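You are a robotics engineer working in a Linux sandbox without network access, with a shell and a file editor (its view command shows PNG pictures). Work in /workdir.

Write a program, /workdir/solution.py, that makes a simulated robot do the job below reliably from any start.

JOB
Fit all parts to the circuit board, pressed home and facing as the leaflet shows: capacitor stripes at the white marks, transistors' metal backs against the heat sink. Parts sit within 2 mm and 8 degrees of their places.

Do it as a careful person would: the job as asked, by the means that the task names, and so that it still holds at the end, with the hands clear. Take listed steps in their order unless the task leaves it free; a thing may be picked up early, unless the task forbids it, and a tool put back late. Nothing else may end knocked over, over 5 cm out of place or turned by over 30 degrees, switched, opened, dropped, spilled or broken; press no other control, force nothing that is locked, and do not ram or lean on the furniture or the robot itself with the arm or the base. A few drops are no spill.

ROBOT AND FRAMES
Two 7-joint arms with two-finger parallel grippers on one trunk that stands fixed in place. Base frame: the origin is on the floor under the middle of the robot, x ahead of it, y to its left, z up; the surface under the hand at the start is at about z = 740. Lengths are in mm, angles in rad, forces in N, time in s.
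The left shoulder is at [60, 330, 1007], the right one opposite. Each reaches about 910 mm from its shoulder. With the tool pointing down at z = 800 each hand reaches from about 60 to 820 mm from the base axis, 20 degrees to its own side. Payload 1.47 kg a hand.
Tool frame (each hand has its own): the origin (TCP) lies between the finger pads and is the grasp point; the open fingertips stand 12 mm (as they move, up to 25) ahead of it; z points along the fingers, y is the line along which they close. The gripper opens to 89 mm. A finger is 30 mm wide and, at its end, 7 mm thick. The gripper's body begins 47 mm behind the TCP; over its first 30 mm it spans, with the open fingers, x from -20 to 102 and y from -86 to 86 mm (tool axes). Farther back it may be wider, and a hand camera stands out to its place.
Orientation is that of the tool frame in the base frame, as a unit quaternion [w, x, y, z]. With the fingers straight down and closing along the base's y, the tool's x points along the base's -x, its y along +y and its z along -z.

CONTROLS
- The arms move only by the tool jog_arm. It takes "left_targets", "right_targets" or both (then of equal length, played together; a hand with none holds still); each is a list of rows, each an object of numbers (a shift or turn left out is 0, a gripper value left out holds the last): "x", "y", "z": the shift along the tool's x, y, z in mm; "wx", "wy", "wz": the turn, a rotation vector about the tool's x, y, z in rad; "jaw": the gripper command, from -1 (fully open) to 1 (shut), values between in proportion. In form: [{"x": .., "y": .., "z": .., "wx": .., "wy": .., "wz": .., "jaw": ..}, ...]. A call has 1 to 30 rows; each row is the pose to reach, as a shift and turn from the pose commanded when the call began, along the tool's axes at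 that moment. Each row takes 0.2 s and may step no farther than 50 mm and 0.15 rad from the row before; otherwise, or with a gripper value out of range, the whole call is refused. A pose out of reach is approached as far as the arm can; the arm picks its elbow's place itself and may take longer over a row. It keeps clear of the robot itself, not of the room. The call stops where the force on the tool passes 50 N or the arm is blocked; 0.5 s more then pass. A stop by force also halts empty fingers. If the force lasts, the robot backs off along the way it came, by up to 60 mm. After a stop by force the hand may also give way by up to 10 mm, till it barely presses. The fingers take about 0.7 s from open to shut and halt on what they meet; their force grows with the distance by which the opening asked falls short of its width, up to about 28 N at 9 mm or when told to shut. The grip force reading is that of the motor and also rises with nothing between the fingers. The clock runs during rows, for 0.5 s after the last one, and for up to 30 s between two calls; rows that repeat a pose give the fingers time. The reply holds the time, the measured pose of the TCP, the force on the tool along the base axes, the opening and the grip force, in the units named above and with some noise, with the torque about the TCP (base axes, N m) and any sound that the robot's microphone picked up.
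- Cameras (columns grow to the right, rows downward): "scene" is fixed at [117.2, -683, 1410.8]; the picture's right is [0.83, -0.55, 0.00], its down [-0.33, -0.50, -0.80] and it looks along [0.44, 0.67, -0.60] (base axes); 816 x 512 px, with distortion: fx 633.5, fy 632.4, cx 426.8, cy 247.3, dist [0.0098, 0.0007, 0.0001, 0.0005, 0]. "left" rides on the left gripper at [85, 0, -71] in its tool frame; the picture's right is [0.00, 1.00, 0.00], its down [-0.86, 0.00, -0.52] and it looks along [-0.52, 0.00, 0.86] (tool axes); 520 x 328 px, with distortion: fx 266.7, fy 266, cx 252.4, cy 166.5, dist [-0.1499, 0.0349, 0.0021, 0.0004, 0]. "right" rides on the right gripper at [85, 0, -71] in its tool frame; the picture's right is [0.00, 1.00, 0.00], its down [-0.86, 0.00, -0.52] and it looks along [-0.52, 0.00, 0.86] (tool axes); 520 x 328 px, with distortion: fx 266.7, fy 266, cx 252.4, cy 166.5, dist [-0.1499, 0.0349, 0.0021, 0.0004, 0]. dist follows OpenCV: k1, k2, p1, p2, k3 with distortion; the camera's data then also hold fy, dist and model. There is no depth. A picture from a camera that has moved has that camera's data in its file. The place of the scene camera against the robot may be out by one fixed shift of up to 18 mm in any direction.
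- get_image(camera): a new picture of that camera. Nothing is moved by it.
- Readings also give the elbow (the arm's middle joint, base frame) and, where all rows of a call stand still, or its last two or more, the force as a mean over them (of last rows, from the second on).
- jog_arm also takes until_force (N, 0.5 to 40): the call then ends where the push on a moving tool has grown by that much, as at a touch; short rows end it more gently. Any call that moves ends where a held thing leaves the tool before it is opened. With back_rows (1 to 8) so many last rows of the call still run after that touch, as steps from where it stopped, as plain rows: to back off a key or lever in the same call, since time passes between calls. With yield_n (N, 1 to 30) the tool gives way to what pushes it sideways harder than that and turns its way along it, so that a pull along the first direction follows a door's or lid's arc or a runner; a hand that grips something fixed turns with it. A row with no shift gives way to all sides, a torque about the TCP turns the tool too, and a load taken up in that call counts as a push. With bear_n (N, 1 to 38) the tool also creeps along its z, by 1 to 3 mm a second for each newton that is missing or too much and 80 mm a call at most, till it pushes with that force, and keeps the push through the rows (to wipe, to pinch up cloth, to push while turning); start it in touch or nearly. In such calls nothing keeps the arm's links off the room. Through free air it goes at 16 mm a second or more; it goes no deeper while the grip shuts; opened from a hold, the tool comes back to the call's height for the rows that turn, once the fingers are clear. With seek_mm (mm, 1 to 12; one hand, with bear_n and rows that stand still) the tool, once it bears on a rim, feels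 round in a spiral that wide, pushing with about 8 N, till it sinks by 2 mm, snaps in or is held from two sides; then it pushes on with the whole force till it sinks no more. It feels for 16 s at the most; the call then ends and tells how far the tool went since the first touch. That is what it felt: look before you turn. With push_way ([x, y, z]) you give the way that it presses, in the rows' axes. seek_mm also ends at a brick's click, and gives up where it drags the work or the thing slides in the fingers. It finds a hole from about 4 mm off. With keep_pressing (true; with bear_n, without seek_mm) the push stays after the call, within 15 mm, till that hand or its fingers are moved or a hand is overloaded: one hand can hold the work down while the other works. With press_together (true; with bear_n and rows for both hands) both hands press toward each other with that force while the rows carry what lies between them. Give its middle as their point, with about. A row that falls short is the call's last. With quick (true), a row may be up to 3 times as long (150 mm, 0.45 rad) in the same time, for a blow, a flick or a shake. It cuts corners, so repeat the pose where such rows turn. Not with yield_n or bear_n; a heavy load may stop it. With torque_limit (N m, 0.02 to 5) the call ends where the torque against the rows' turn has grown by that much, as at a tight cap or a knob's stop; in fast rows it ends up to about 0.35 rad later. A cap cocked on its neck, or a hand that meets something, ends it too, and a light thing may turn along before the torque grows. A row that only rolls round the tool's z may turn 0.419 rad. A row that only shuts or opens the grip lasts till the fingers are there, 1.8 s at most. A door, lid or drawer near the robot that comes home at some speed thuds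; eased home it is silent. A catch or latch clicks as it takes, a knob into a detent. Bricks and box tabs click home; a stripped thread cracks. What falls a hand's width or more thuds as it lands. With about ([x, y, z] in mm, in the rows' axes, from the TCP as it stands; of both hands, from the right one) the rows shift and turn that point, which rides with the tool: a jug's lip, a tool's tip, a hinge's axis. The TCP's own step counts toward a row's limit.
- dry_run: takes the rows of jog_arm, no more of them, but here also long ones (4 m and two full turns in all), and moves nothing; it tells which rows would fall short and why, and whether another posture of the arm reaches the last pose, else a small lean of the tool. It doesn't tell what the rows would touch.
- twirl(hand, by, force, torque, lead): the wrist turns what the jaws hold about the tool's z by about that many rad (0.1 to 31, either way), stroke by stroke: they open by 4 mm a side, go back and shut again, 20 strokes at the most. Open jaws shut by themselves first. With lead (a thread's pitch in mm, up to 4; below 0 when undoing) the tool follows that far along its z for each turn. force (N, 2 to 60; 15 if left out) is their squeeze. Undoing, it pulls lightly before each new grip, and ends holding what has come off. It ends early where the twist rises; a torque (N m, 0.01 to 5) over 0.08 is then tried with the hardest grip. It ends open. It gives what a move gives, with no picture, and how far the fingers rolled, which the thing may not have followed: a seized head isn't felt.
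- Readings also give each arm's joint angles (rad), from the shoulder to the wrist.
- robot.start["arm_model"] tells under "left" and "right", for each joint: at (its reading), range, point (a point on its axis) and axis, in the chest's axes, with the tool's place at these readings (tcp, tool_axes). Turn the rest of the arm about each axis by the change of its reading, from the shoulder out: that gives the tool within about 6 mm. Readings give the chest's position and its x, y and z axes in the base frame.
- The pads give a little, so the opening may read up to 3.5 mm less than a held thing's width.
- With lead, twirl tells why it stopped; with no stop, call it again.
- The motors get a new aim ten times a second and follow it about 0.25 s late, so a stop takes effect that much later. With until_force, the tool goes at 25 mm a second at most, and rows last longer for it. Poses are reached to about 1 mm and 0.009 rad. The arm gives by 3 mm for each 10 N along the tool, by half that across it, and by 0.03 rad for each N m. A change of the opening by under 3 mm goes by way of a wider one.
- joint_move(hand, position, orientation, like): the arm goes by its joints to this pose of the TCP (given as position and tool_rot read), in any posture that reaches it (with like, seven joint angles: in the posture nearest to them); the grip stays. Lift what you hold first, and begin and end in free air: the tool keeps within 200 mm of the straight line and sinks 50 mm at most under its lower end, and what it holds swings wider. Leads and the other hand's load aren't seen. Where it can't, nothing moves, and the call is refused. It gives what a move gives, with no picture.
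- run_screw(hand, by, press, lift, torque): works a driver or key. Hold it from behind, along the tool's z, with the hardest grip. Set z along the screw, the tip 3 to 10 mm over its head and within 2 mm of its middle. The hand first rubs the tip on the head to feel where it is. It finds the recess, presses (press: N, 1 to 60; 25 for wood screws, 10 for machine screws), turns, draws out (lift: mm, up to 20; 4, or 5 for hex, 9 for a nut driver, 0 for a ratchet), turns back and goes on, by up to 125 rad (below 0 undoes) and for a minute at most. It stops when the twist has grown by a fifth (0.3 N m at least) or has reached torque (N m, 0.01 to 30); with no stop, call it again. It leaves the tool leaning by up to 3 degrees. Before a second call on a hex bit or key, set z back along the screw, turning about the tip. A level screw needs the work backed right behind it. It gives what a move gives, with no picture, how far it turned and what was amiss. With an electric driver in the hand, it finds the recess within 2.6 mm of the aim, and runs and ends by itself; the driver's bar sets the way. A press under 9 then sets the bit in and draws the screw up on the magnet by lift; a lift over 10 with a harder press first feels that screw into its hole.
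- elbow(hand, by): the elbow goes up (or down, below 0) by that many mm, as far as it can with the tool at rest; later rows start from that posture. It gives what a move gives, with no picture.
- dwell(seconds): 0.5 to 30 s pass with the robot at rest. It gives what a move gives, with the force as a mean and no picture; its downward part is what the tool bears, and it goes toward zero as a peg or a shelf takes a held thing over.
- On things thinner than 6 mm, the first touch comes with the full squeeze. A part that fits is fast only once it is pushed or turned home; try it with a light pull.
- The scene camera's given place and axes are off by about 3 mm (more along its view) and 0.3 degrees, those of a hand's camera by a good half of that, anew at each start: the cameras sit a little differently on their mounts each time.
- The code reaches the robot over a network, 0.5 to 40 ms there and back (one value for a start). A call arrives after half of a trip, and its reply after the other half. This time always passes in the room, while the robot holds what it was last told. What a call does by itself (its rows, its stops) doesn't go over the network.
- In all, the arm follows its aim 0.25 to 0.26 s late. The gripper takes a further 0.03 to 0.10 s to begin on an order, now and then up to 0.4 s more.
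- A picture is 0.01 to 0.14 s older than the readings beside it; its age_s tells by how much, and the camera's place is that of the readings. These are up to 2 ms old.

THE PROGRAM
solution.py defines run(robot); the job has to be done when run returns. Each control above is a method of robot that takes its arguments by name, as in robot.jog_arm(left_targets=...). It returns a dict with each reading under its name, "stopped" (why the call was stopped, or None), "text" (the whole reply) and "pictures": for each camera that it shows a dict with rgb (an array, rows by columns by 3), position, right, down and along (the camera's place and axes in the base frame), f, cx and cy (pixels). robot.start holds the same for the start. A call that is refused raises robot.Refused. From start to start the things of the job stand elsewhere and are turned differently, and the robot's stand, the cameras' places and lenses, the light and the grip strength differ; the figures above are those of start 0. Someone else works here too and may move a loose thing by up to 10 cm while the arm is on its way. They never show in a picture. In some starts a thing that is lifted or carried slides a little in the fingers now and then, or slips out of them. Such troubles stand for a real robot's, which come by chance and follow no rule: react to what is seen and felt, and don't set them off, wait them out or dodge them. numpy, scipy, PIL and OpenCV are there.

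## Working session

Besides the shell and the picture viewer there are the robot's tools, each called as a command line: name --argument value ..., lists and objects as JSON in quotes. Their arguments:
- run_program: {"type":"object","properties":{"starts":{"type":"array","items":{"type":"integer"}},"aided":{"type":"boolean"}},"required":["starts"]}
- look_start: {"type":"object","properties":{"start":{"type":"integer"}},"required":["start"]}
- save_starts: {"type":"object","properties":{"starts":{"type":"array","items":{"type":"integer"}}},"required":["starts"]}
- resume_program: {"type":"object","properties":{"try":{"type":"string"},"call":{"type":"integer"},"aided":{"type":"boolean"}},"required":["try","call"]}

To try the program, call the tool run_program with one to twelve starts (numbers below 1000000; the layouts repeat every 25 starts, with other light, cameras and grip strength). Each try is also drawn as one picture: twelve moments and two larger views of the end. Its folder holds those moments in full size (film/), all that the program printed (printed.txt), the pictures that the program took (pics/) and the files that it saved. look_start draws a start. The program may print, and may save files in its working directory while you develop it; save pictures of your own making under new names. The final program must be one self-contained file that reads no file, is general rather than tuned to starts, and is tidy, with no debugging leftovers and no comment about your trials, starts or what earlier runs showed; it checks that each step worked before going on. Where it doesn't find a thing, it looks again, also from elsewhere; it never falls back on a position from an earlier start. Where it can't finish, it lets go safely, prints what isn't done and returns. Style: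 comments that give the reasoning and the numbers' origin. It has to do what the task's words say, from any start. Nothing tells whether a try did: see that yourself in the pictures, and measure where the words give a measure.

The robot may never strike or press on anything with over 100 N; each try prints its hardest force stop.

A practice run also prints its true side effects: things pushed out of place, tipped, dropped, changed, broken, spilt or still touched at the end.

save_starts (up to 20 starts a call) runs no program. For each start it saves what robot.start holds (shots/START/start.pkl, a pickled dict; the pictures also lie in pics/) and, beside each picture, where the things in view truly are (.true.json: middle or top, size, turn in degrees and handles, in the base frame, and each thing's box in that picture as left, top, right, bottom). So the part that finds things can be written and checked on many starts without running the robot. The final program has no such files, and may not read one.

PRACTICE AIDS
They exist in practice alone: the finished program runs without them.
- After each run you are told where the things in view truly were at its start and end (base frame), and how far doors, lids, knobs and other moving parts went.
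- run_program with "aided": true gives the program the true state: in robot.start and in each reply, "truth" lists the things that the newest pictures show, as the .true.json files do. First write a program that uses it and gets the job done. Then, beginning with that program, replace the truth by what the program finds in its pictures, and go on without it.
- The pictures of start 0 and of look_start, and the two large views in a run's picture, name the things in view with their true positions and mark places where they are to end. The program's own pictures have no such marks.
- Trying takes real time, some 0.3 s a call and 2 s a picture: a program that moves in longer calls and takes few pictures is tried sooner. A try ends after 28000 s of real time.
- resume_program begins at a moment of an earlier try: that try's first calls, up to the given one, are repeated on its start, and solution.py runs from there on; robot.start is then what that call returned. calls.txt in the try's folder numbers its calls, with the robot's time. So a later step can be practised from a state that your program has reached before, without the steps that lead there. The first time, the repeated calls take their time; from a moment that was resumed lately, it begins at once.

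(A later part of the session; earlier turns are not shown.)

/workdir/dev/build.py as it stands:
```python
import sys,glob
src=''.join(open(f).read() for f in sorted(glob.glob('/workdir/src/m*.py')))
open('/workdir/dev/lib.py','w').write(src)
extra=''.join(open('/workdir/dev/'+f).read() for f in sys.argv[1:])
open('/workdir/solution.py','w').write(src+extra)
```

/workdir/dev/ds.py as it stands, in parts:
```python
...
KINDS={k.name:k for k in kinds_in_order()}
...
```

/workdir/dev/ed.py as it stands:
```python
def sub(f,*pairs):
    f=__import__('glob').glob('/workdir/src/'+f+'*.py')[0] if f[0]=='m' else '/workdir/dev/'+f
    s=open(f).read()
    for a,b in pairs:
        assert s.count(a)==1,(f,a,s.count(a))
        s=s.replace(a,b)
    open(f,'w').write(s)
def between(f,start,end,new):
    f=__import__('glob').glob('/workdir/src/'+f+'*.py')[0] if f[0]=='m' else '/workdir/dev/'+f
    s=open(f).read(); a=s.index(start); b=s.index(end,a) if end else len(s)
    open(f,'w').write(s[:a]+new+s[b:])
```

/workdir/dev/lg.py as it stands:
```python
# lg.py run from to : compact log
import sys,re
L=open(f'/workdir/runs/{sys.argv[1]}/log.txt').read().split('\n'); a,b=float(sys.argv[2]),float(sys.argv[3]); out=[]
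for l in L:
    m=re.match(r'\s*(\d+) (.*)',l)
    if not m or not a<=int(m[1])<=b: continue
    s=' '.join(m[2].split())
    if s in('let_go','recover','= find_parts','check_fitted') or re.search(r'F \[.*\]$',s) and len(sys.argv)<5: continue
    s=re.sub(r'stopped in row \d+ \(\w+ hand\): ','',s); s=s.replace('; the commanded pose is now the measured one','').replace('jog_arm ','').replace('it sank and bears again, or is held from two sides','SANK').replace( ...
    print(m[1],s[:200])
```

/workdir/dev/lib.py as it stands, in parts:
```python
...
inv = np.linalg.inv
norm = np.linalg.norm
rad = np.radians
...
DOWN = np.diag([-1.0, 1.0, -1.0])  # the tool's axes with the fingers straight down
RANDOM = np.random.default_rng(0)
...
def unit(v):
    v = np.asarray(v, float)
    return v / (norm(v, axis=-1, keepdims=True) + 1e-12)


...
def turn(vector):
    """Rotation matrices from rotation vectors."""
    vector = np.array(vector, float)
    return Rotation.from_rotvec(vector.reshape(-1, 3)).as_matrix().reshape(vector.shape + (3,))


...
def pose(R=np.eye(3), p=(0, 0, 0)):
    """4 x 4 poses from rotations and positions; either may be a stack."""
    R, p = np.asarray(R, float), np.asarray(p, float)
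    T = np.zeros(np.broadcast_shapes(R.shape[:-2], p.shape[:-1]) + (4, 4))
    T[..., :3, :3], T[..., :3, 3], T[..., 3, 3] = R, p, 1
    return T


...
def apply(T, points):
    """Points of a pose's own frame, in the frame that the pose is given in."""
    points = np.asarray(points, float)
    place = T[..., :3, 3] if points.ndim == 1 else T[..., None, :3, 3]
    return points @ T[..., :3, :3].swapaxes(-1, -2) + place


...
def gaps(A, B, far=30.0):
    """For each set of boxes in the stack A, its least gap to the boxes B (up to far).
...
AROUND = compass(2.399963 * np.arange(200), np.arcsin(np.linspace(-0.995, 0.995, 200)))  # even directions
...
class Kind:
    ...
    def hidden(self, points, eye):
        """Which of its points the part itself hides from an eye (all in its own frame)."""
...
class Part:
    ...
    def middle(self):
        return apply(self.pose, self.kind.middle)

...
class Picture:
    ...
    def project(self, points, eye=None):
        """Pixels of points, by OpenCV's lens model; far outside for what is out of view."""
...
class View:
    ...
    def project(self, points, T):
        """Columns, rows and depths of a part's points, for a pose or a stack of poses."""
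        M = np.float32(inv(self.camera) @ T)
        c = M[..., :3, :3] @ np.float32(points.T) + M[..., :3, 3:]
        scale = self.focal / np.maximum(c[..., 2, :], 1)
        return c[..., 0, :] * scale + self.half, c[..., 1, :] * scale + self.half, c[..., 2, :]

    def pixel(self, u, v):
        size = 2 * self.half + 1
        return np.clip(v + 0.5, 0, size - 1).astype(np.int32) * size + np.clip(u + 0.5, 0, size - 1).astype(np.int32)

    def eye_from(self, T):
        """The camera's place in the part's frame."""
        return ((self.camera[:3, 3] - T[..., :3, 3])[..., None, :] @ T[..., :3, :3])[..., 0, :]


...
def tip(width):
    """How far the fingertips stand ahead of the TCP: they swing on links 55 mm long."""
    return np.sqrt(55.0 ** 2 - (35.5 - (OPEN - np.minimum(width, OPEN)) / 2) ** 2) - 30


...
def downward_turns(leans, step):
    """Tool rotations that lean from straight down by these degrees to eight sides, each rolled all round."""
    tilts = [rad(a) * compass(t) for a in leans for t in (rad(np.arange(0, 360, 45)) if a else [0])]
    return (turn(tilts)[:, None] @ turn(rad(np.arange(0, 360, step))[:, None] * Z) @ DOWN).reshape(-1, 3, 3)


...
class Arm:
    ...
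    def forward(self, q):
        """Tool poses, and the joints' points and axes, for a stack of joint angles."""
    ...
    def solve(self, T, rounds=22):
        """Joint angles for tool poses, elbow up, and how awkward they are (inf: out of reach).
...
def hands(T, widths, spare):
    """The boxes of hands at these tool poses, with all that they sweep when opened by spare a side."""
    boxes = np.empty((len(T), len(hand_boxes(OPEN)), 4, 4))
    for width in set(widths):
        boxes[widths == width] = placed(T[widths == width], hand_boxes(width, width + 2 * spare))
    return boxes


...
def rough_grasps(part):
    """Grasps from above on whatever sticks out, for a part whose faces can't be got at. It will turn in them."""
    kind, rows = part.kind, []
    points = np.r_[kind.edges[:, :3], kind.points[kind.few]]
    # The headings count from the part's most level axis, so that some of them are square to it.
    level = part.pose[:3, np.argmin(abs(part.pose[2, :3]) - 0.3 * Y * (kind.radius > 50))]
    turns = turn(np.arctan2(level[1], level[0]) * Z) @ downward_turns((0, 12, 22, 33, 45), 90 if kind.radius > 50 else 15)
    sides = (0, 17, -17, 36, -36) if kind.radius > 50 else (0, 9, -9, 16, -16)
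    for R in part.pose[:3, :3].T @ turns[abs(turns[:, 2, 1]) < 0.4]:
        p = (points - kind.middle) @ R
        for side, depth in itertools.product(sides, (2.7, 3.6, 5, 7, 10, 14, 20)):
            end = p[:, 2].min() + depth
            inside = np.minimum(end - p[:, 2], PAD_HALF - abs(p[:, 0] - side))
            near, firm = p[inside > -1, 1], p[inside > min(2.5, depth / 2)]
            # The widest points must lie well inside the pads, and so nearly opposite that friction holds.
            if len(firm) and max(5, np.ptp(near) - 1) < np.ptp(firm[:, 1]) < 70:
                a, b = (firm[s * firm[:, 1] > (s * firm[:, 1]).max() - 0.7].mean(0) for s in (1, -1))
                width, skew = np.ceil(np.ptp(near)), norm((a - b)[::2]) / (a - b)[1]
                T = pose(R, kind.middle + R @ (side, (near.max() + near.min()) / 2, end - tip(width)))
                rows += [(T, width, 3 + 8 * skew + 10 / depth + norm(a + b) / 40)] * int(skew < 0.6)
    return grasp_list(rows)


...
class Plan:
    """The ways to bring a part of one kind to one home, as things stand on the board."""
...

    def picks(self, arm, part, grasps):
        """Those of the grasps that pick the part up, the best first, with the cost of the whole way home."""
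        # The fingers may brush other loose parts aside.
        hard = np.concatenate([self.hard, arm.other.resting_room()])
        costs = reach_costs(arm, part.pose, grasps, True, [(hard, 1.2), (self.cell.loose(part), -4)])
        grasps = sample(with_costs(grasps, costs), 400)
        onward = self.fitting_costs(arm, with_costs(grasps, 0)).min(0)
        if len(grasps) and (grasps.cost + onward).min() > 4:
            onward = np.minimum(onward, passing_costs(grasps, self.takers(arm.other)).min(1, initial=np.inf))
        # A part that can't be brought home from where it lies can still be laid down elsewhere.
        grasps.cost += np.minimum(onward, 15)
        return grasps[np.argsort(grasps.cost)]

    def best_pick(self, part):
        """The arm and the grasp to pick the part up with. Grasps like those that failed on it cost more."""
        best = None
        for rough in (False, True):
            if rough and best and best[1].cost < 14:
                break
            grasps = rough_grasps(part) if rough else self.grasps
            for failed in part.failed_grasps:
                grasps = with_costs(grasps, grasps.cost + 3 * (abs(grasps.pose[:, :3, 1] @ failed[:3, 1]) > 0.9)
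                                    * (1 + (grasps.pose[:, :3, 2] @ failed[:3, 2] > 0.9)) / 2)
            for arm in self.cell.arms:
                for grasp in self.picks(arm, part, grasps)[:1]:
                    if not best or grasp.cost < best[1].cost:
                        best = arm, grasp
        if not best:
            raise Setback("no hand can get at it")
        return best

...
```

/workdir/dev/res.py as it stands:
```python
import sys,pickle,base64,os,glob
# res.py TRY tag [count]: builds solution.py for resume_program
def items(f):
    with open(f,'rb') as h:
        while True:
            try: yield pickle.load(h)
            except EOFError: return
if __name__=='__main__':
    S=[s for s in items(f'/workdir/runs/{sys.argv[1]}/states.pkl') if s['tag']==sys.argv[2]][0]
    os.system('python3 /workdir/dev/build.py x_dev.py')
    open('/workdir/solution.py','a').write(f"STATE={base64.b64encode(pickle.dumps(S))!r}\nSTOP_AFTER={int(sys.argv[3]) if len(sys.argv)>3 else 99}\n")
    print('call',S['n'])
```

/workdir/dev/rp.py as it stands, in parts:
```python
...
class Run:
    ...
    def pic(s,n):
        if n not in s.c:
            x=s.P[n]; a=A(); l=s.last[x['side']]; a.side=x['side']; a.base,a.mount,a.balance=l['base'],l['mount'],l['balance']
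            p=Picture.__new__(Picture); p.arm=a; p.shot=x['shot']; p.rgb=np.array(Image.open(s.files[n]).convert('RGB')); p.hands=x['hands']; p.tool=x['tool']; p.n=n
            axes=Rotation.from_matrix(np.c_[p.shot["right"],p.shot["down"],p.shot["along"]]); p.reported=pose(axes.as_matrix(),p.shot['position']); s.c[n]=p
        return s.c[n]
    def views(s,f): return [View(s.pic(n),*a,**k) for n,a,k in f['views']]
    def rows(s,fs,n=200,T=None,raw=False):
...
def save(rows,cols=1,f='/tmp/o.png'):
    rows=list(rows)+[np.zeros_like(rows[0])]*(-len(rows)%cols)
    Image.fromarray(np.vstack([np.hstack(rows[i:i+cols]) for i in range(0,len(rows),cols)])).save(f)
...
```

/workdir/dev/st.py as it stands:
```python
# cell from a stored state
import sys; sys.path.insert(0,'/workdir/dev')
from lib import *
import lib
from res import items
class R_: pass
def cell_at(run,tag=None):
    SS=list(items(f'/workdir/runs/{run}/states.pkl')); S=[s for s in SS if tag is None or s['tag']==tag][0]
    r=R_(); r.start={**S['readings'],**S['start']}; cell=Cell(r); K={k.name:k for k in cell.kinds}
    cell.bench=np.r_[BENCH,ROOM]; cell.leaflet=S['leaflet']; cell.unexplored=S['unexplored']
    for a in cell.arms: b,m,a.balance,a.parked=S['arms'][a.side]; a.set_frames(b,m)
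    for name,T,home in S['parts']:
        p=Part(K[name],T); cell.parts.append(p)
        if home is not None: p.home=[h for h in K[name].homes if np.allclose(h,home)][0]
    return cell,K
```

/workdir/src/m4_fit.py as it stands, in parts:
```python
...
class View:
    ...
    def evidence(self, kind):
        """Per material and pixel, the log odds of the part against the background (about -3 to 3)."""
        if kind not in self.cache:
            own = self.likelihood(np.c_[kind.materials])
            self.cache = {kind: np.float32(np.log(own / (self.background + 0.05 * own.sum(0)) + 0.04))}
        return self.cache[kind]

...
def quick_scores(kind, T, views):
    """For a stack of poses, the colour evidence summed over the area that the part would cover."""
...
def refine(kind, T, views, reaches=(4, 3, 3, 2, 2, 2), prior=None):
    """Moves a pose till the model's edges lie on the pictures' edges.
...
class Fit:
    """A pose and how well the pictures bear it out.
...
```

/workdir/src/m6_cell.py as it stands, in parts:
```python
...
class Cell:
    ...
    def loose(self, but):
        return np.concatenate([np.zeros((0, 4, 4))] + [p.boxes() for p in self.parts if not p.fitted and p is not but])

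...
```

```bash
cd /workdir/dev; export OMP_NUM_THREADS=1 OPENBLAS_NUM_THREADS=1; cat > /tmp/t1.py <<'E'
import sys; sys.path.insert(0,'/workdir/dev')
from st import *
np.set_printoptions(suppress=True,precision=2,linewidth=200)
cell,K=cell_at('017_start1','heat sink1'); k=K['heat sink']; part=[p for p in cell.parts if p.kind is k][0]
arm=cell.left; print(arm.range.T)
for q3 in (0.2,0.3,0.4,0.5,0.6,0.68,0.8,0.95):
    T,p,_=arm.forward(np.array([[0.2,1.3,0,q3,0,1.1,0]])); print(q3,norm(p[0,4]-arm.shoulder).round(1),norm(p[0,5]-arm.shoulder).round(1),norm(apply(T[0],(0,0,-250))-arm.shoulder).round(1),apply(inv(T[0]),p[0,5]))
for ly in (8,10,12,14,16,18,20):
  for lx in (0,-10,-20,-30):
    out=[]
    for depth in (3,5):
      for side in (0,36,50):
        R=turn(rad(lx)*X)@turn(-rad(ly)*Y)@turn(np.pi/2*Z)@DOWN
        w=37.6*np.cos(rad(ly))+ (depth+37.6*np.sin(rad(ly)))*np.tan(rad(ly))
        far=np.array([152.9+37.6,227.5+side,-10.0]); T=pose(R,far+R@(0,-np.sign(R[0,1])*w/2,depth-tip(w)))
        g=gaps(hands(T[None],np.array([w]),2.5),cell.bench,9)[0]; q,c=arm.solve(T[None]); out.append(f'{g:5.1f}/{c[0]:3.1f}({q[0,3]:.2f})')
    print(ly,lx,*out)
E
python3 /tmp/t1.py
```

```text
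[[-3.05 -2.02 -3.05 -0.05 -3.05 -1.66 -3.05]
 [ 3.05  2.06  3.05  3.16  3.05  3.11  3.05]]
0.2 645.7 645.7 716.9 [ -76.02   -0.01 -246.8 ]
0.3 648.1 648.1 720.4 [ -76.02   -0.01 -246.8 ]
0.4 648.9 648.9 722.2 [ -76.02   -0.01 -246.8 ]
0.5 648.1 648.1 722.2 [ -76.02   -0.01 -246.8 ]
0.6 645.7 645.7 720.4 [ -76.02   -0.01 -246.8 ]
0.68 642.6 642.6 717.8 [ -76.02   -0.01 -246.8 ]
0.8 636.0 636.0 711.7 [ -76.02   -0.01 -246.8 ]
0.95 624.7 624.7 700.7 [ -76.02   -0.01 -246.8 ]
8 0   6.8/inf(0.47)   6.8/inf(0.66)   6.8/inf(0.48)   4.8/inf(0.47)   4.8/inf(0.66)   4.8/inf(0.48)
8 -10   5.4/inf(0.47)   5.4/inf(0.35)   5.4/inf(0.40)   3.4/inf(0.47)   3.4/inf(0.35)   3.4/inf(0.40)
8 -20   4.1/inf(0.39)   4.1/inf(0.54)   4.1/inf(0.59)   2.2/inf(0.37)   2.2/inf(0.53)   2.2/inf(0.58)
8 -30   2.9/inf(0.51)   2.9/inf(0.60)   2.9/inf(0.61)   1.2/inf(0.49)   1.2/inf(0.59)   1.2/inf(0.61)
10 0   4.8/inf(0.65)   4.8/inf(0.40)   4.8/inf(0.47)   2.8/inf(0.63)   2.8/inf(0.39)   2.8/inf(0.45)
10 -10   3.4/inf(0.40)   3.4/inf(0.66)   3.4/0.7(0.70)   1.4/inf(0.40)   1.4/inf(0.65)   1.4/0.8(0.70)
10 -20   2.2/inf(0.66)   2.2/0.6(0.75)   2.2/0.5(0.77)   0.3/inf(0.65)   0.3/0.6(0.74)   0.3/0.5(0.77)
10 -30   1.2/0.7(0.73)   1.2/0.5(0.77)   1.2/0.5(0.78)   0.1/0.7(0.72)   0.1/0.6(0.77)   0.1/0.5(0.77)
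12 0   2.8/inf(0.39)   2.8/inf(0.67)   2.8/0.7(0.73)   0.8/inf(0.37)   0.8/inf(0.67)   0.8/0.7(0.73)
12 -10   1.5/0.8(0.70)   1.5/0.4(0.81)   1.5/0.3(0.84)  -0.0/0.8(0.69)  -0.0/0.4(0.81)  -0.0/0.3(0.84)
12 -20   0.3/0.4(0.81)   0.3/0.2(0.87)   0.3/0.2(0.89)  -0.3/0.4(0.80)  -0.3/0.2(0.87)  -0.3/0.2(0.88)
12 -30  -0.0/0.3(0.85)  -0.0/0.2(0.88)  -0.0/0.2(0.89)  -0.7/0.3(0.84)  -0.7/0.2(0.88)  -0.7/0.2(0.89)
14 0   0.8/inf(0.66)   0.8/0.4(0.82)   0.8/0.3(0.86)  -0.3/inf(0.66)  -0.3/0.4(0.82)  -0.3/0.3(0.86)
14 -10  -0.2/0.3(0.83)  -0.2/0.1(0.92)  -0.2/0.0(0.95)  -0.7/0.4(0.83)  -0.7/0.1(0.92)  -0.7/0.0(0.94)
14 -20  -0.4/0.1(0.91)  -0.4/0.0(0.97)  -0.4/0.0(0.98)  -1.0/0.1(0.91)  -1.0/0.0(0.96)  -1.0/0.0(0.98)
14 -30  -0.7/0.0(0.94)  -0.7/0.0(0.97)  -0.7/0.0(0.98)  -2.2/0.1(0.93)  -2.2/0.0(0.97)  -2.2/0.0(0.97)
16 0  -0.5/0.4(0.81)  -0.5/0.1(0.93)  -0.5/0.0(0.96)  -1.1/0.4(0.80)  -1.1/0.1(0.92)  -1.1/0.0(0.96)
16 -10  -0.9/0.0(0.93)  -0.9/0.0(1.01)  -0.9/0.0(1.03)  -1.5/0.1(0.93)  -1.5/0.0(1.00)  -1.5/0.0(1.03)
16 -20  -1.2/0.0(1.00)  -1.2/0.0(1.04)  -1.2/0.0(1.06)  -2.7/0.0(0.99)  -2.7/0.0(1.04)  -2.7/0.0(1.05)
16 -30  -1.9/0.0(1.01)  -1.9/0.0(1.04)  -1.9/0.0(1.05)  -3.7/0.0(1.01)  -3.7/0.0(1.04)  -3.7/0.0(1.04)
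18 0  -1.3/0.1(0.91)  -1.3/0.0(1.01)  -1.3/0.0(1.04)  -1.9/0.1(0.91)  -1.9/0.0(1.01)  -1.9/0.0(1.04)
18 -10  -1.7/0.0(1.02)  -1.7/0.0(1.08)  -1.7/0.0(1.10)  -2.6/0.0(1.01)  -2.6/0.0(1.08)  -2.6/0.0(1.10)
18 -20  -2.4/0.0(1.07)  -2.4/0.0(1.11)  -2.4/0.0(1.12)  -4.3/0.0(1.06)  -4.3/0.0(1.11)  -4.3/0.0(1.12)
18 -30  -3.5/0.0(1.08)  -3.5/0.0(1.10)  -3.5/0.0(1.11)  -5.3/0.0(1.07)  -5.3/0.0(1.10)  -5.3/0.0(1.11)
20 0  -2.2/0.0(1.00)  -2.2/0.0(1.09)  -2.2/0.0(1.11)  -2.9/0.0(0.99)  -2.9/0.0(1.08)  -2.9/0.0(1.11)
20 -10  -2.7/0.0(1.09)  -2.7/0.0(1.15)  -2.7/0.0(1.17)  -4.4/0.0(1.08)  -4.4/0.0(1.14)  -4.4/0.0(1.16)
20 -20  -4.1/0.0(1.13)  -4.1/0.0(1.17)  -4.1/0.0(1.18)  -6.1/0.0(1.12)  -6.1/0.0(1.16)  -6.1/0.0(1.18)
20 -30  -5.0/0.0(1.13)  -5.0/0.0(1.16)  -5.0/0.0(1.16)  -6.9/0.0(1.12)  -6.9/0.0(1.15)  -6.9/0.0(1.16)
```

```bash
cd /workdir; export OMP_NUM_THREADS=1 OPENBLAS_NUM_THREADS=1; cat > /tmp/e1.py <<'E'
import sys; sys.path.insert(0,'/workdir/dev')
from ed import *
sub('m7',('''    turns = turn(np.arctan2(level[1], level[0]) * Z) @ downward_turns((0, 12, 22, 33, 45), 90 if kind.radius > 50 else 15)
    sides = (0, 17, -17, 36, -36) if kind.radius > 50 else (0, 9, -9, 16, -16)
''','''    leans = np.r_[0, (14, 24, 34, 44) + RANDOM.uniform(-5, 5, 4)]  # by chance, so that another call finds others
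    turns = turn(np.arctan2(level[1], level[0]) * Z) @ downward_turns(leans, 90 if kind.radius > 50 else 15)
    sides = (0, 20, -20, 42, -42) if kind.radius > 50 else (0, 9, -9, 16, -16)
    depths = 2.7 * 1.3 ** (np.arange(8) + np.r_[0, RANDOM.uniform(-0.5, 0.5, 7)])
'''),('itertools.product(sides, (2.7, 3.6, 5, 7, 10, 14, 20))','itertools.product(sides, depths)'),
('''    def picks(self, arm, part, grasps):
        """Those of the grasps that pick the part up, the best first, with the cost of the whole way home."""
''','''    def picks(self, arm, part, grasps, least):
        """Those of the grasps that pick the part up, the best first, with the cost of the whole way home."""
'''),('[(hard, 1.2), (self.cell.loose(part), -4)]','[(hard, least), (self.cell.loose(part), -4)]'),
('''        for rough in (False, True):
            if rough and best and best[1].cost < 14:
                break
''','''        # Where nothing else will do, the fingers may graze the bench; the force guard stops them.
        for rough, least in [(False, 1.2), (True, 1.2), (False, 0.2)] + [(True, 0.2), (True, -0.5)] * 3:
            if best and (best[1].cost < 14 or least < 1):
                break
'''),('self.picks(arm, part, grasps)[:1]','self.picks(arm, part, grasps, least)[:1]'))
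E
python3 /tmp/e1.py; python3 dev/build.py; cat > /tmp/t1.py <<'E'
import sys,time; sys.path.insert(0,'/workdir/dev')
from st import *
np.set_printoptions(suppress=True,precision=2,linewidth=200)
cell,K=cell_at('017_start1','heat sink1'); k=K['heat sink']; part=[p for p in cell.parts if p.kind is k][0]
plan=Plan(cell,k,k.homes[0])
for i in range(8):
    t0=time.time()
    try:
        arm,g=plan.best_pick(part); T=part.pose@g.pose; print(arm.side,g.cost.round(1),g.width,T[:3,2],apply(T,tip(g.width)*Z),gaps(hands(T[None],np.array([g.width]),2.5),cell.bench),arm.solve(T[None])[0][0,3].round(2),round(time.time()-t0,1))
    except Setback as e: print(e,round(time.time()-t0,1))
E
python3 /tmp/t1.py; python3 dev/lg.py 017_start6 1020 2300 | cut -c1-190 | head -120
```

```text
left 15.7 40.0 [ 0.22 -0.22 -0.95] [172.39 271.   -17.13] [0.33] 0.87 1.3
left 11.0 40.0 [ 0.21 -0.   -0.98] [172.26 269.45 -16.65] [2.98] 0.71 1.3
left 13.5 40.0 [ 0.2  -0.2  -0.96] [172.41 271.02 -16.2 ] [1.88] 0.82 0.5
left 15.5 40.0 [ 0.21 -0.21 -0.95] [172.62 270.99 -17.01] [0.6] 0.86 1.1
left 11.6 40.0 [ 0.24 -0.   -0.97] [172.45 269.45 -17.24] [1.26] 0.83 0.9
left 11.4 40.0 [ 0.22 -0.   -0.98] [172.38 269.45 -17.16] [2.26] 0.74 0.9
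left 11.6 40.0 [ 0.23 -0.   -0.97] [172.49 269.45 -17.54] [1.42] 0.78 0.6
left 15.8 40.0 [ 0.23 -0.   -0.97] [172.12 247.45 -18.18] [0.68] 0.71 1.0
1034 locate relay q1.49 c1.64[1.7 1.5 1.7] o0.52 lead90 d[-0.9 -0.1 2.4] 2.5deg ERR[0.2 -0.2 0.4] yaw-1 tilt0(2)
1034 there q1.29 c1.63[1.8 1.4 1.7] o0.45 lead0 d[-0.3 0.2 1.4] 2.0deg
1034 fill ######## choke1 cpu 157 real 1817 call 559
1034 look_at choke [215 -138 -16] z[-0.83 0.55 0.08]
1047 locate choke q0.58 c1.12[1 0.7 1.5] o0.24 lead12 d[4.8 1.4 -2.3] 92.6deg ERR[4.1 1.6 -0.7] yaw-82 tilt17(86)
1062 locate choke q0.79 c1.37[1 0.7 1.9 1.7] o0.28 lead57 d[4.1 0.6 -1.9] 125.5deg ERR[3.9 2.1 -1.5] yaw-63 tilt2(86)
1078 search choke 4 pictures 0.9
1078 found choke [216 -138 -17] q1.3 ERR[-0.1 -0.3 -0 ] yaw-39 tilt2(86)
1078 look_at choke [216 -138 -17] z[-0.81 0.58 0.03]
1093 locate choke q0.66 c1.22[1.7 0.9 1 ] o0.25 lead56 d[0.7 0.8 -0.4] 72.0deg ERR[1.1 1.4 -0.4] yaw-76 tilt2(86)
1105 locate choke q0.63 c1.17[0.6 1 1.8] o0.25 lead41 d[3.6 0.4 -2.9] 74.5deg ERR[4.1 1.5 -2.2] yaw-72 tilt11(86)
1105 overview left
1141 overview right
1164 search choke 18 pictures 0.9
1164 found choke [216 -138 -16] q1.2 ERR[0.1 0.5 1.5] yaw-85 tilt14(86)
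1164 look_at choke [216 -138 -16] z[-0.92 0.36 -0.17]
1182 locate choke q1.40 c2.16[1.7 2.4 2.1] o0.49 lead190 d[-0.4 1.2 3 ] 48.3deg ERR[-0.8 0.6 3.5] yaw-51 tilt1(86)
1182 pick_up right w12.6 cost4.8 z[0 -0.5 -0.9] y[1 0 0] tip[0 -0.2 16.4] lean57
1189 st True q0.79 c1.56[1.6] o0.28 lead0
1190 #652 right F [1.3, -0.7, 2.5] w 26.3 [152.5 -104 39.9] FORCE
1194 SETBACK the fingers met something on their way
1194 look_at choke [216 -137 -13] z[-0.8 0.59 0.05]
1206 locate choke q0.86 c1.30[2.1 0.8 1 ] o0.30 lead88 d[2.8 0.3 -4.9] 52.2deg ERR[2.3 1.5 -0.9] yaw-84 tilt9(86)
1219 locate choke q0.78 c1.41[2 0.9 0.9 1.9] o0.27 lead72 d[2.6 0.4 -4.5] 60.0deg ERR[2.1 1.5 -0.5] yaw-83 tilt7(86)
1234 search choke 4 pictures 0.9
1234 found choke [216 -137 -16] q1.4 ERR[-0.5 -0.2 0.4] yaw-14 tilt-1(86)
1234 look_at choke [216 -137 -16] z[-0.8 0.59 0.09]
1247 locate choke q0.78 c1.28[1 0.8 2 ] o0.28 lead114 d[1.6 0.9 -0.9] 57.1deg ERR[1.8 2.1 -0.7] yaw-66 tilt-3(86)
1262 locate choke q0.78 c1.26[0.9 1.8 0.8 1.5] o0.28 lead20 d[4.7 1 -6.1] 73.5deg ERR[5 3.2 -4.1] yaw-67 tilt20(86)
1262 overview left
1292 overview right
1319 search choke 18 pictures 0.9
1319 found choke [217 -137 -17] q1.0 ERR[0.8 0.6 0.4] yaw86 tilt8(86)
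1319 look_at choke [217 -137 -17] z[-0.87 0.49 -0.08]
1344 locate choke q0.77 c1.20[0.8 1.9 0.9] o0.29 lead44 d[1.9 0.4 -3.6] 41.1deg ERR[3.4 2.7 -3.4] yaw-62 tilt7(86)
1357 locate choke q0.77 c1.27[0.8 1.6 0.9 1.6] o0.28 lead58 d[2.8 0.4 -3.6] 61.8deg ERR[4.2 2.9 -3.7] yaw-57 tilt2(86)
1357 overview left
1383 overview right
1408 found terminal [-157 393 -24] q1.8 ERR[0 0.3 -0.6] yaw-0 tilt-0(90)
1408 found terminal [150 270 -18] q1.7 ERR[0.1 -0.8 0.3] yaw-0 tilt-1(53)
1408 found yellow fuse [128 -239 -15] q1.8
1408 found orange fuse [44 -398 -26] q1.8 ERR[-0.9 -0.3 -0.3] yaw-0 tilt-1(87)
1408 found logic card [-71 185 7] q1.9 ERR[-0.9 -0.4 1.1] yaw-1 tilt3(0)
1408 found choke [216 -137 -16] q1.6 ERR[-0.9 -0.2 0.5] yaw84 tilt4(86)
1408 take_stock MISSING
1408 look_at choke [216 -137 -16] z[-0.78 0.62 -0 ]
1432 locate choke q0.69 c1.15[1.7 0.8 0.9] o0.28 lead20 d[4.2 0.7 -4.1] 81.7deg ERR[4.2 3.2 -2.8] yaw-60 tilt14(86)
1445 locate choke q0.66 c1.18[0.8 1 0.8 2.1] o0.26 lead22 d[1.7 1.1 0.2] 61.4deg ERR[1.4 1.9 0.8] yaw-78 tilt5(86)
1460 search choke 4 pictures 0.9
1460 found choke [216 -138 -17] q1.5 ERR[-0.6 -0.2 -0.7] yaw-16 tilt-0(86)
1460 look_at choke [216 -138 -17] z[-0.8 0.59 0.08]
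1474 locate choke q0.81 c1.30[1 0.8 2.2] o0.29 lead105 d[3.4 1.3 -2 ] 58.0deg ERR[3.2 1.9 -1.6] yaw-86 tilt14(86)
1488 locate choke q0.69 c1.13[0.8 1.9 0.8 1 ] o0.28 lead70 d[3.1 1.3 -1.3] 69.5deg ERR[3.3 3.1 -1.8] yaw-62 tilt3(86)
1488 found choke [62 -49 17] q0.7 ERR[-158.2 92.1 29.9] yaw-60 tilt-72(86)
1488 look_at choke [62 -49 17] z[0.14 -0.19 0.97]
1504 locate none
1504 overview left
1528 overview right
1553 search choke 18 pictures 0.9
1553 found choke [216 -137 -17] q1.6 ERR[-0.2 0.1 0.1] yaw-39 tilt-0(86)
1553 look_at choke [216 -137 -17] z[-0.81 0.58 0.07]
1571 locate choke q0.71 c1.25[1 0.7 1.9] o0.26 lead70 d[3.3 0.3 -4.2] 69.5deg ERR[3.5 1.6 -2.5] yaw-80 tilt20(86)
1586 locate choke q0.82 c1.31[1.9 0.7 0.9 1.6] o0.29 lead43 d[0.8 0.3 0.7] 64.1deg ERR[1.4 2.4 0.9] yaw-61 tilt1(86)
1586 search choke 18 pictures 0.9
1586 found choke [216 -138 -17] q1.6 ERR[-0.9 -0.3 -0 ] yaw-14 tilt1(86)
1586 look_at choke [216 -138 -17] z[-0.79 0.61 0.06]
1613 locate choke q0.84 c1.25[0.9 0.8 2.1] o0.30 lead95 d[1.9 1.6 -0.9] 124.3deg ERR[1.7 2.5 -0.2] yaw-77 tilt10(86)
1626 locate choke q0.58 c1.08[0.9 0.7 1.9 0.8] o0.25 lead45 d[2 1.9 -0.5] 116.0deg ERR[1.7 2.6 0 ] yaw-79 tilt8(86)
1626 overview left
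1659 overview right
1685 found terminal [151 270 -18] q1.4 ERR[0.5 -0.9 1 ] yaw2 tilt1(53)
1685 found terminal [-157 393 -23] q1.8 ERR[0.3 1 0.2] yaw-1 tilt-1(90)
1685 found yellow fuse [128 -239 -14] q1.9 ERR[-0.4 -0.7 0.3] yaw0 tilt-0(87)
1685 found orange fuse [44 -398 -25] q1.8 ERR[-0.8 0.3 0.3] yaw-0 tilt-1(87)
1685 found logic card [-71 184 6] q1.6 ERR[-0.5 -0.8 0.2] yaw0 tilt1(0)
1685 found choke [216 -137 -17] q1.5 ERR[-0.8 -0 -0.2] yaw-40 tilt1(86)
1685 take_stock MISSING
1685 look_at choke [216 -137 -17] z[-0.8 0.6 0.06]
1717 locate choke q0.78 c1.28[2.1 0.7 1 ] o0.28 lead16 d[3 1.1 -1.1] 59.9deg ERR[2.4 1.4 -0.8] yaw-88 tilt7(86)
1728 locate choke q0.70 c1.22[1.9 0.8 1.4 0.7] o0.26 lead129 d[2.2 1.7 -0.1] 64.6deg ERR[2.1 3.1 0.9] yaw-78 tilt15(86)
1745 search choke 4 pictures 0.8
1745 found choke [216 -137 -17] q1.3 ERR[-0.7 0 0.1] yaw-23 tilt-0(86)
1745 look_at choke [216 -137 -17] z[-0.8 0.59 0.08]
1762 locate choke q0.64 c1.15[1.5 0.8 1.1] o0.26 lead20 d[4.9 1 -3 ] 83.4deg ERR[4.5 1.7 -1.4] yaw-83 tilt19(86)
1773 locate choke q0.74 c1.35[1.9 1 1.6 0.8] o0.26 lead103 d[1.4 0.7 -0.3] 63.7deg ERR[1.3 2 0.5] yaw-74 tilt9(86)
1773 overview left
1805 overview right
1830 search choke 18 pictures 0.8
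1830 found choke [217 -137 -17] q1.4 ERR[0.9 0.2 -0.2] yaw71 tilt6(86)
1830 look_at choke [217 -137 -17] z[-0.8 0.59 -0.04]
1847 locate choke q0.87 c1.46[1.5 0.9 2.2] o0.30 lead105 d[3.9 -1.4 -2.3] 36.2deg ERR[4.7 -0.7 -0.9] yaw65 tilt27(86)
1862 locate choke q0.76 c1.19[1 1.6 0.8 1.3] o0.29 lead9 d[0.5 1.1 1.2] 71.4deg ERR[2.3 3.9 0.5] yaw-54 tilt-0(86)
1862 search choke 18 pictures 0.8
1862 found choke [216 -137 -17] q1.5 ERR[-0.8 -0 -0.4] yaw-27 tilt-1(86)
1862 look_at choke [216 -137 -17] z[-0.79 0.61 0.08]
1894 locate choke q0.81 c1.30[1.1 0.7 2.1] o0.29 lead115 d[2.5 1.1 -0.6] 54.0deg ERR[2.2 2 -0.4] yaw-81 tilt6(86)
1908 locate choke q0.71 c1.03[0.6 1.7 0.7 1.1] o0.30 lead39 d[2 1.2 0.7] 75.3deg ERR[1.9 3.2 -0.6] yaw-61 tilt-11(86)
1908 overview left
1946 overview right
1971 found terminal [150 270 -18] q1.6 ERR[-0.1 -0.3 0 ] yaw1 tilt-4(53)
1971 found terminal [-157 393 -23] q2.0 ERR[0.3 0.3 -0.2] yaw-0 tilt-1(90)
1971 found yellow fuse [128 -239 -14] q1.6 ERR[-0.7 -0.9 0.7] yaw0 tilt-0(87)
1971 found orange fuse [44 -398 -25] q1.7 ERR[-0.7 0.1 1.2] yaw-1 tilt-1(87)
1971 found logic card [-71 185 5] q1.7 ERR[0.2 -0.3 -0.3] yaw0 tilt2(0)
1971 found choke [216 -137 -17] q1.2 ERR[-0.2 1.1 0.2] yaw-69 tilt3(86)
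1971 take_stock MISSING
1971 look_at choke [216 -137 -17] z[-0.95 0.31 0.02]
2007 locate choke q0.63 c1.14[1.6 0.7 1.1] o0.25 lead22 d[4.6 -0.1 -5 ] 61.9deg ERR[4.5 2.3 -3.5] yaw-60 tilt20(86)
2020 locate choke q0.64 c1.12[2 0.7 0.9 0.7] o0.26 lead31 d[2.3 1.6 0.9] 43.1deg ERR[1.8 2.1 0.8] yaw-79 tilt-0(86)
2033 search choke 4 pictures 0.65
2033 found choke [216 -138 -17] q1.4 ERR[-0.5 -0.6 -0.2] yaw-25 tilt1(86)
2033 look_at choke [216 -138 -17] z[-0.8 0.6 0.05]
2047 locate choke q0.59 c1.05[0.9 0.8 1.4] o0.26 lead69 d[1.6 0.6 -0.4] 72.4deg ERR[1.8 1.7 -1.2] yaw-64 tilt-7(86)
2061 locate choke q0.58 c1.07[0.8 1.7 0.8 1 ] o0.25 lead24 d[2.5 1.1 -1.5] 58.9deg ERR[2 0.6 -1.3] yaw89 tilt6(86)
2061 overview left
2092 overview right
2119 search choke 18 pictures 0.65
2119 found choke [216 -137 -16] q1.3 ERR[-0 0.5 0.2] yaw-87 tilt-0(86)
2119 look_at choke [216 -137 -16] z[-0.81 0.58 0.07]
2135 locate choke q0.78 c1.32[1 0.9 2.2] o0.27 lead37 d[0.9 0.3 -0.2] 13.4deg ERR[1.3 1.5 0.7] yaw-82 tilt8(86)
```

```bash
cd /workdir/dev; export OMP_NUM_THREADS=1 OPENBLAS_NUM_THREADS=1; python3 rp.py 017_start6 1047,1093,1182,1206 260; python3 - <<'E'
from st import *
np.set_printoptions(suppress=True,precision=2,linewidth=200)
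cell,K=cell_at('017_start6','choke1'); print(cell.leaflet[0]); T=cell.leaflet[0].copy(); T[3]=0,0,0,1; print(apply(inv(T),(216,-137,-17)))
E
```

```text
[[  0.86  -0.06   0.5  301.93]
 [  0.05   1.     0.03  53.98]
 [ -0.5    0.     0.87 102.98]
 [  2.5  210.   155.     8.  ]]
[ -24.68 -185.19 -152.8 ]
```

View /tmp/o.png

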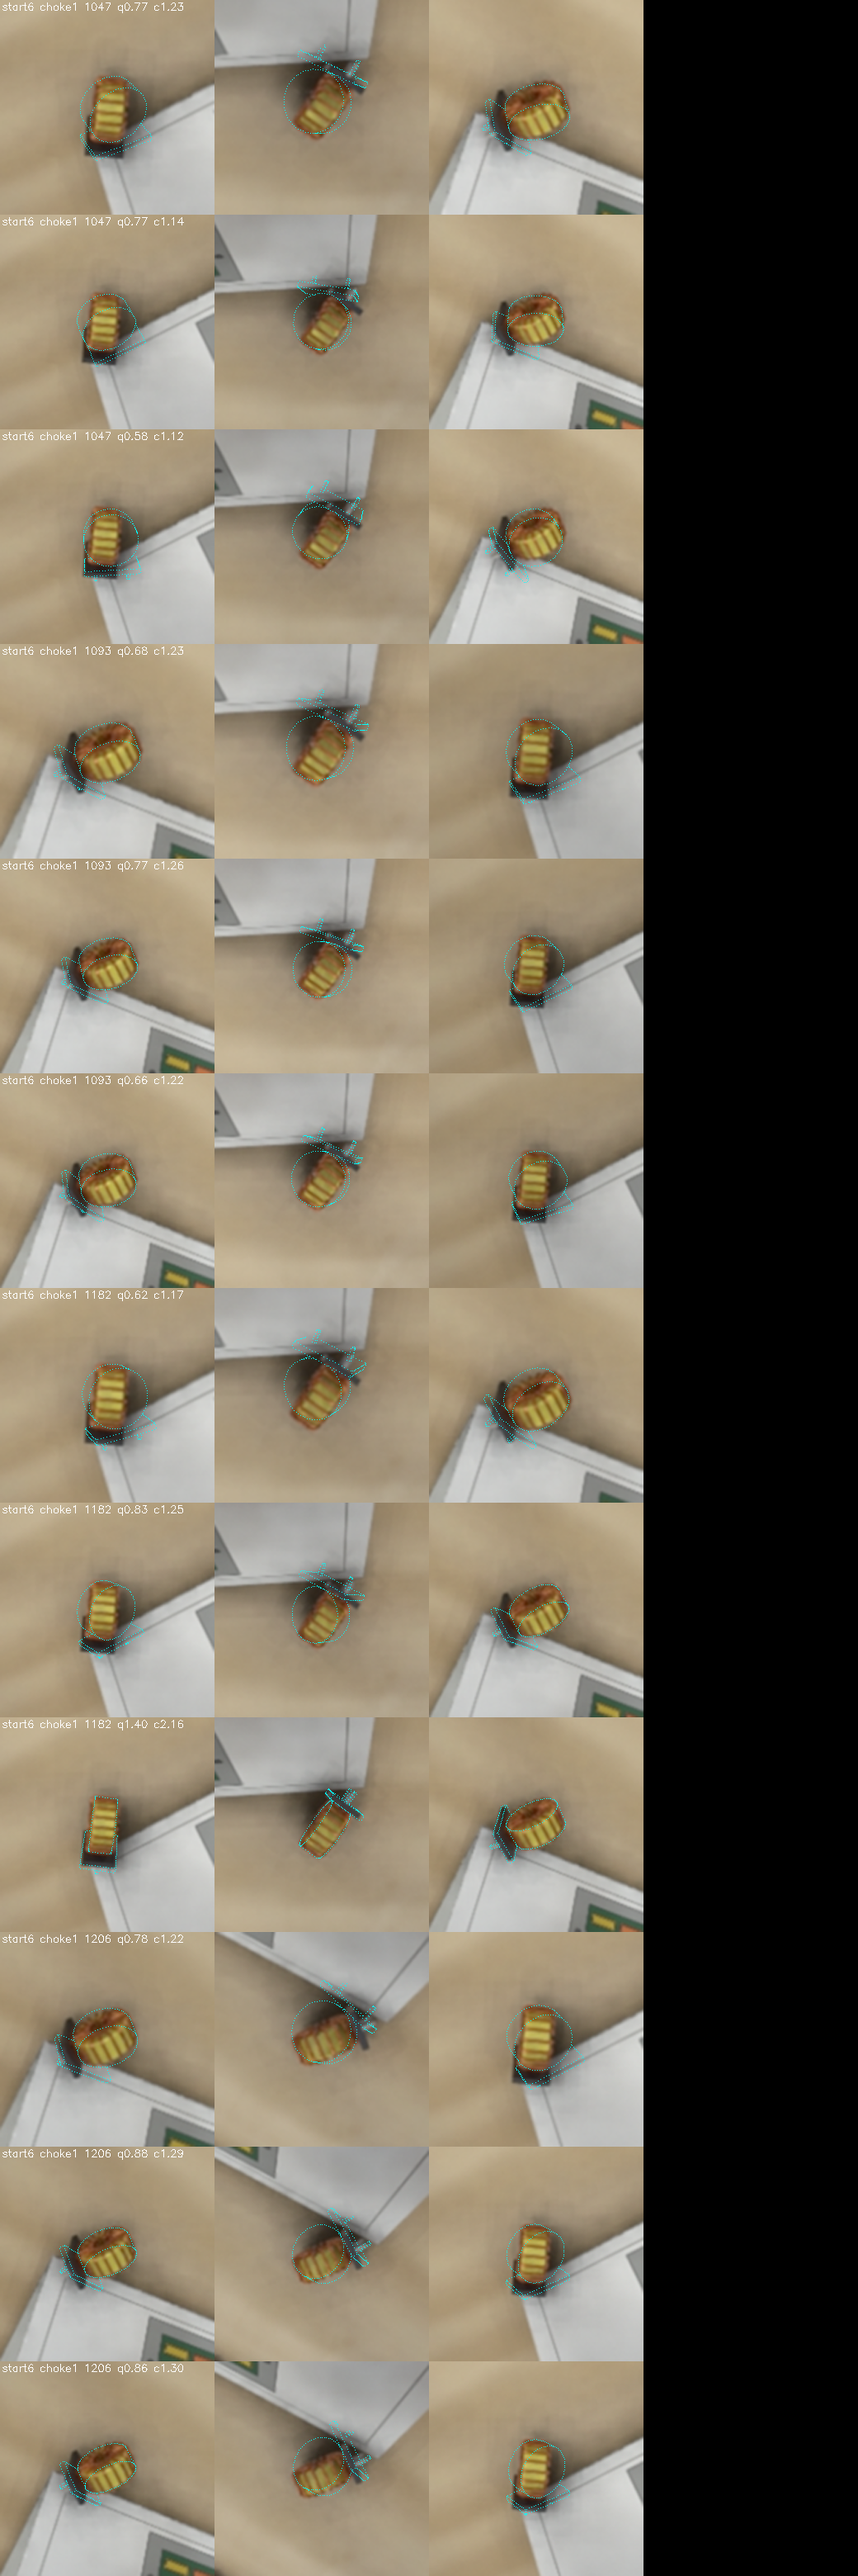

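```bash
cd /workdir/dev; export OMP_NUM_THREADS=1 OPENBLAS_NUM_THREADS=1; cat > /tmp/t1.py <<'E'
import sys; sys.path.insert(0,'/workdir/dev')
from rp import *
r=Run('017_start6'); rows=[]
good=[f for f in r.fits if abs(f['t']-1182)<1.5][-1]['pose']; k=KINDS['choke']
for t in (1047,1093,1206,1247,1344):
    f=[f for f in r.fits if abs(f['t']-t)<1.5 and f['kind']=='choke'][0]; V=r.views(f)
    out=[]
    for S in (f['pose'],good):
        F=Fit(k,*refine(k,S,V)); out.append(f'q{F.quality:.2f} c{F.colour:.2f} o{F.outline:.2f} s{F.score:.0f} quick{quick_scores(k,F.pose[None],V)[0]:.0f} low{apply(F.pose,k.corners)[:,2].min():.1f}')
    print(t,*out,sep=' | ')
    if t in (1047,1206):
        m=k.materials.index(COPPER)
        rows.append(np.hstack([cv2.resize(x,(220,220)) for v in V for x in (np.uint8(v.rgb),np.uint8(np.repeat(np.clip(128+40*v.evidence(k)[m].reshape(v.depth.shape),0,255)[...,None],3,2)))]))
        v=V[0]; print(v.features[5:15,5:15].mean((0,1)),r.pic(f['views'][0][0]).arm.balance)
save(rows)
E
python3 /tmp/t1.py; sed -n '/^def quick_scores/,/^def jiggle/p' ../src/m4_fit.py
```

```text
1047 | q0.80 c1.23 o0.29 s815 quick1215 low-30.2 | q1.47 c2.15 o0.51 s1252 quick1126 low-30.3
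[ 5.   0.2 -0.3] [ 0.1 -0.1  0.1]
1093 | q0.67 c1.22 o0.25 s791 quick1209 low-29.4 | q1.32 c2.20 o0.46 s1214 quick1161 low-30.4
1206 | q0.79 c1.18 o0.30 s806 quick1249 low-30.0 | q1.46 c2.16 o0.51 s1274 quick1142 low-29.1
[ 4.9  0.2 -0.3] [ 0.1 -0.1  0.1]
1247 | q0.78 c1.20 o0.29 s796 quick1178 low-34.9 | q1.27 c2.13 o0.45 s1173 quick1124 low-30.3
1344 | q0.64 c1.06 o0.27 s715 quick1182 low-30.9 | q1.29 c2.08 o0.45 s1143 quick1098 low-29.3
def quick_scores(kind, T, views):
    """For a stack of poses, the colour evidence summed over the area that the part would cover."""
    total = np.zeros(len(T))
    for view, k in itertools.product(views, range(0, len(T), 400)):
        some = T[k:k + 400]
        u, v, depth = view.project(kind.points[kind.few], some)
        at = view.pixel(u, v)
        odds = view.evidence(kind).ravel()[at + kind.layers[kind.few] * view.depth.size]
        areas = kind.few_areas[((view.eye_from(some) - kind.middle) @ AROUND.T).argmax(1)]
        total[k:k + 400] += (odds * areas * (depth < view.depth.ravel()[at] + 3)).sum(1)
    return total / len(views)


def jiggle(kind, T, by_mm, by_rad):
```

View /tmp/o.png

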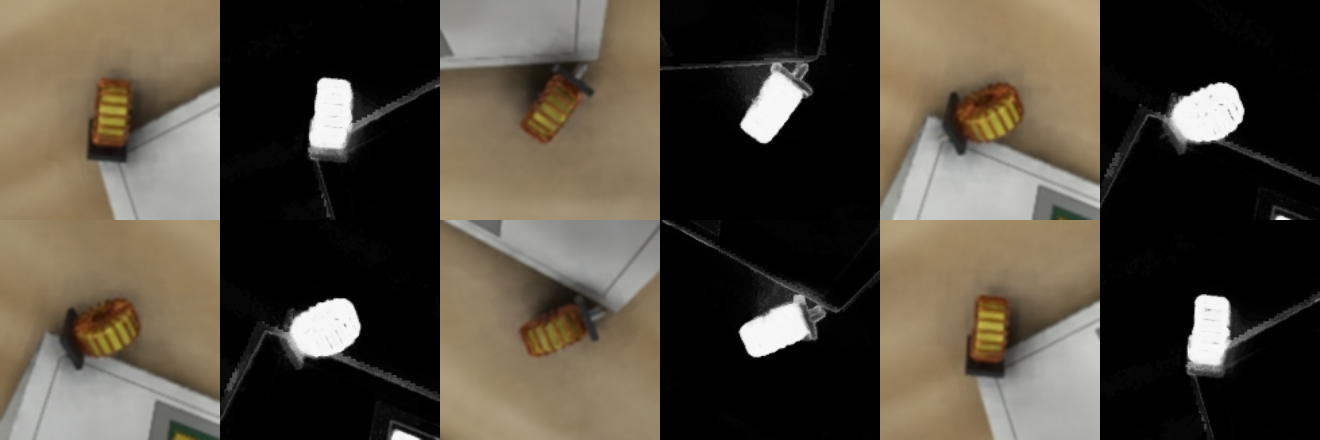

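```bash
cd /workdir/dev; export OMP_NUM_THREADS=1 OPENBLAS_NUM_THREADS=1; cat > /tmp/t1.py <<'E'
import sys; sys.path.insert(0,'/workdir/dev')
from rp import *
ims=[]
for k in KINDS.values():
    im=np.full((300,300,3),255,np.uint8); s=130/k.radius
    for p,n,l in zip(k.points[k.few],k.normals[k.few],k.layers[k.few]):
        if abs(n[0])>0.9: cv2.circle(im,(int(150+s*(p[1]-k.middle[1])),int(150-s*(p[2]-k.middle[2]))),3,(255,0,0) if n[0]>0 else (0,0,255),-1)
    cv2.putText(im,k.name,(2,12),0,0.45,(0,0,0),1); ims.append(im)
save(ims,3)
r=Run('017_start6'); k=KINDS['choke']; good=[f for f in r.fits if abs(f['t']-1182)<1.5][-1]['pose']
f=[f for f in r.fits if abs(f['t']-1047)<1.5 and f['kind']=='choke'][0]; V=r.views(f)
for T in (f['pose'],good):
  for view in V:
    eye=view.eye_from(T); w=k.areas*(unit(eye-k.points)*k.normals).sum(1); u,v,d=view.project(k.points,T); at=view.pixel(u,v); ok=(w>0)&(d<view.depth.ravel()[at]+1.5); ok[ok]=~k.hidden(k.points[ok],eye)
    e=view.evidence(k)[k.layers,at]; a=k.few_areas[((eye-k.middle)@AROUND.T).argmax()]*(d<view.depth.ravel()[at]+3)[k.few]
    print(np.bincount(k.layers,w*ok),np.bincount(k.layers,w*ok*e),'|',np.bincount(k.layers[k.few],a),np.bincount(k.layers[k.few],a*e[k.few]))
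E
python3 /tmp/t1.py
```

```text
[182.8 507.3   0. ] [122.9 576.2   0. ] | [147.5 540.5   4.5] [ 106.7 1122.4    5. ]
[ 76.4 523.9  53.2] [ 40.9 436.3  86.2] | [ 78.6 549.6  53.6] [  45.9 1070.4   84.8]
[166.9 456.9   8.2] [   9.1 1178.9    2.4] | [131.8 507.8  35.5] [ -31.7 1461.1   21.1]
[180. 237.   4.] [ 73.5 693.5  -1. ] | [182.6 277.3   4.6] [107.7 807.5  -1.2]
[ 54.  299.6  47.3] [ 54.1 767.1  26.5] | [ 66.9 359.8  49.1] [ 88.5 947.8  18.9]
[146.5 416.   18.4] [  73.1 1042.6    9.3] | [142.3 424.5  20.4] [  62.3 1037.5   10.3]
```

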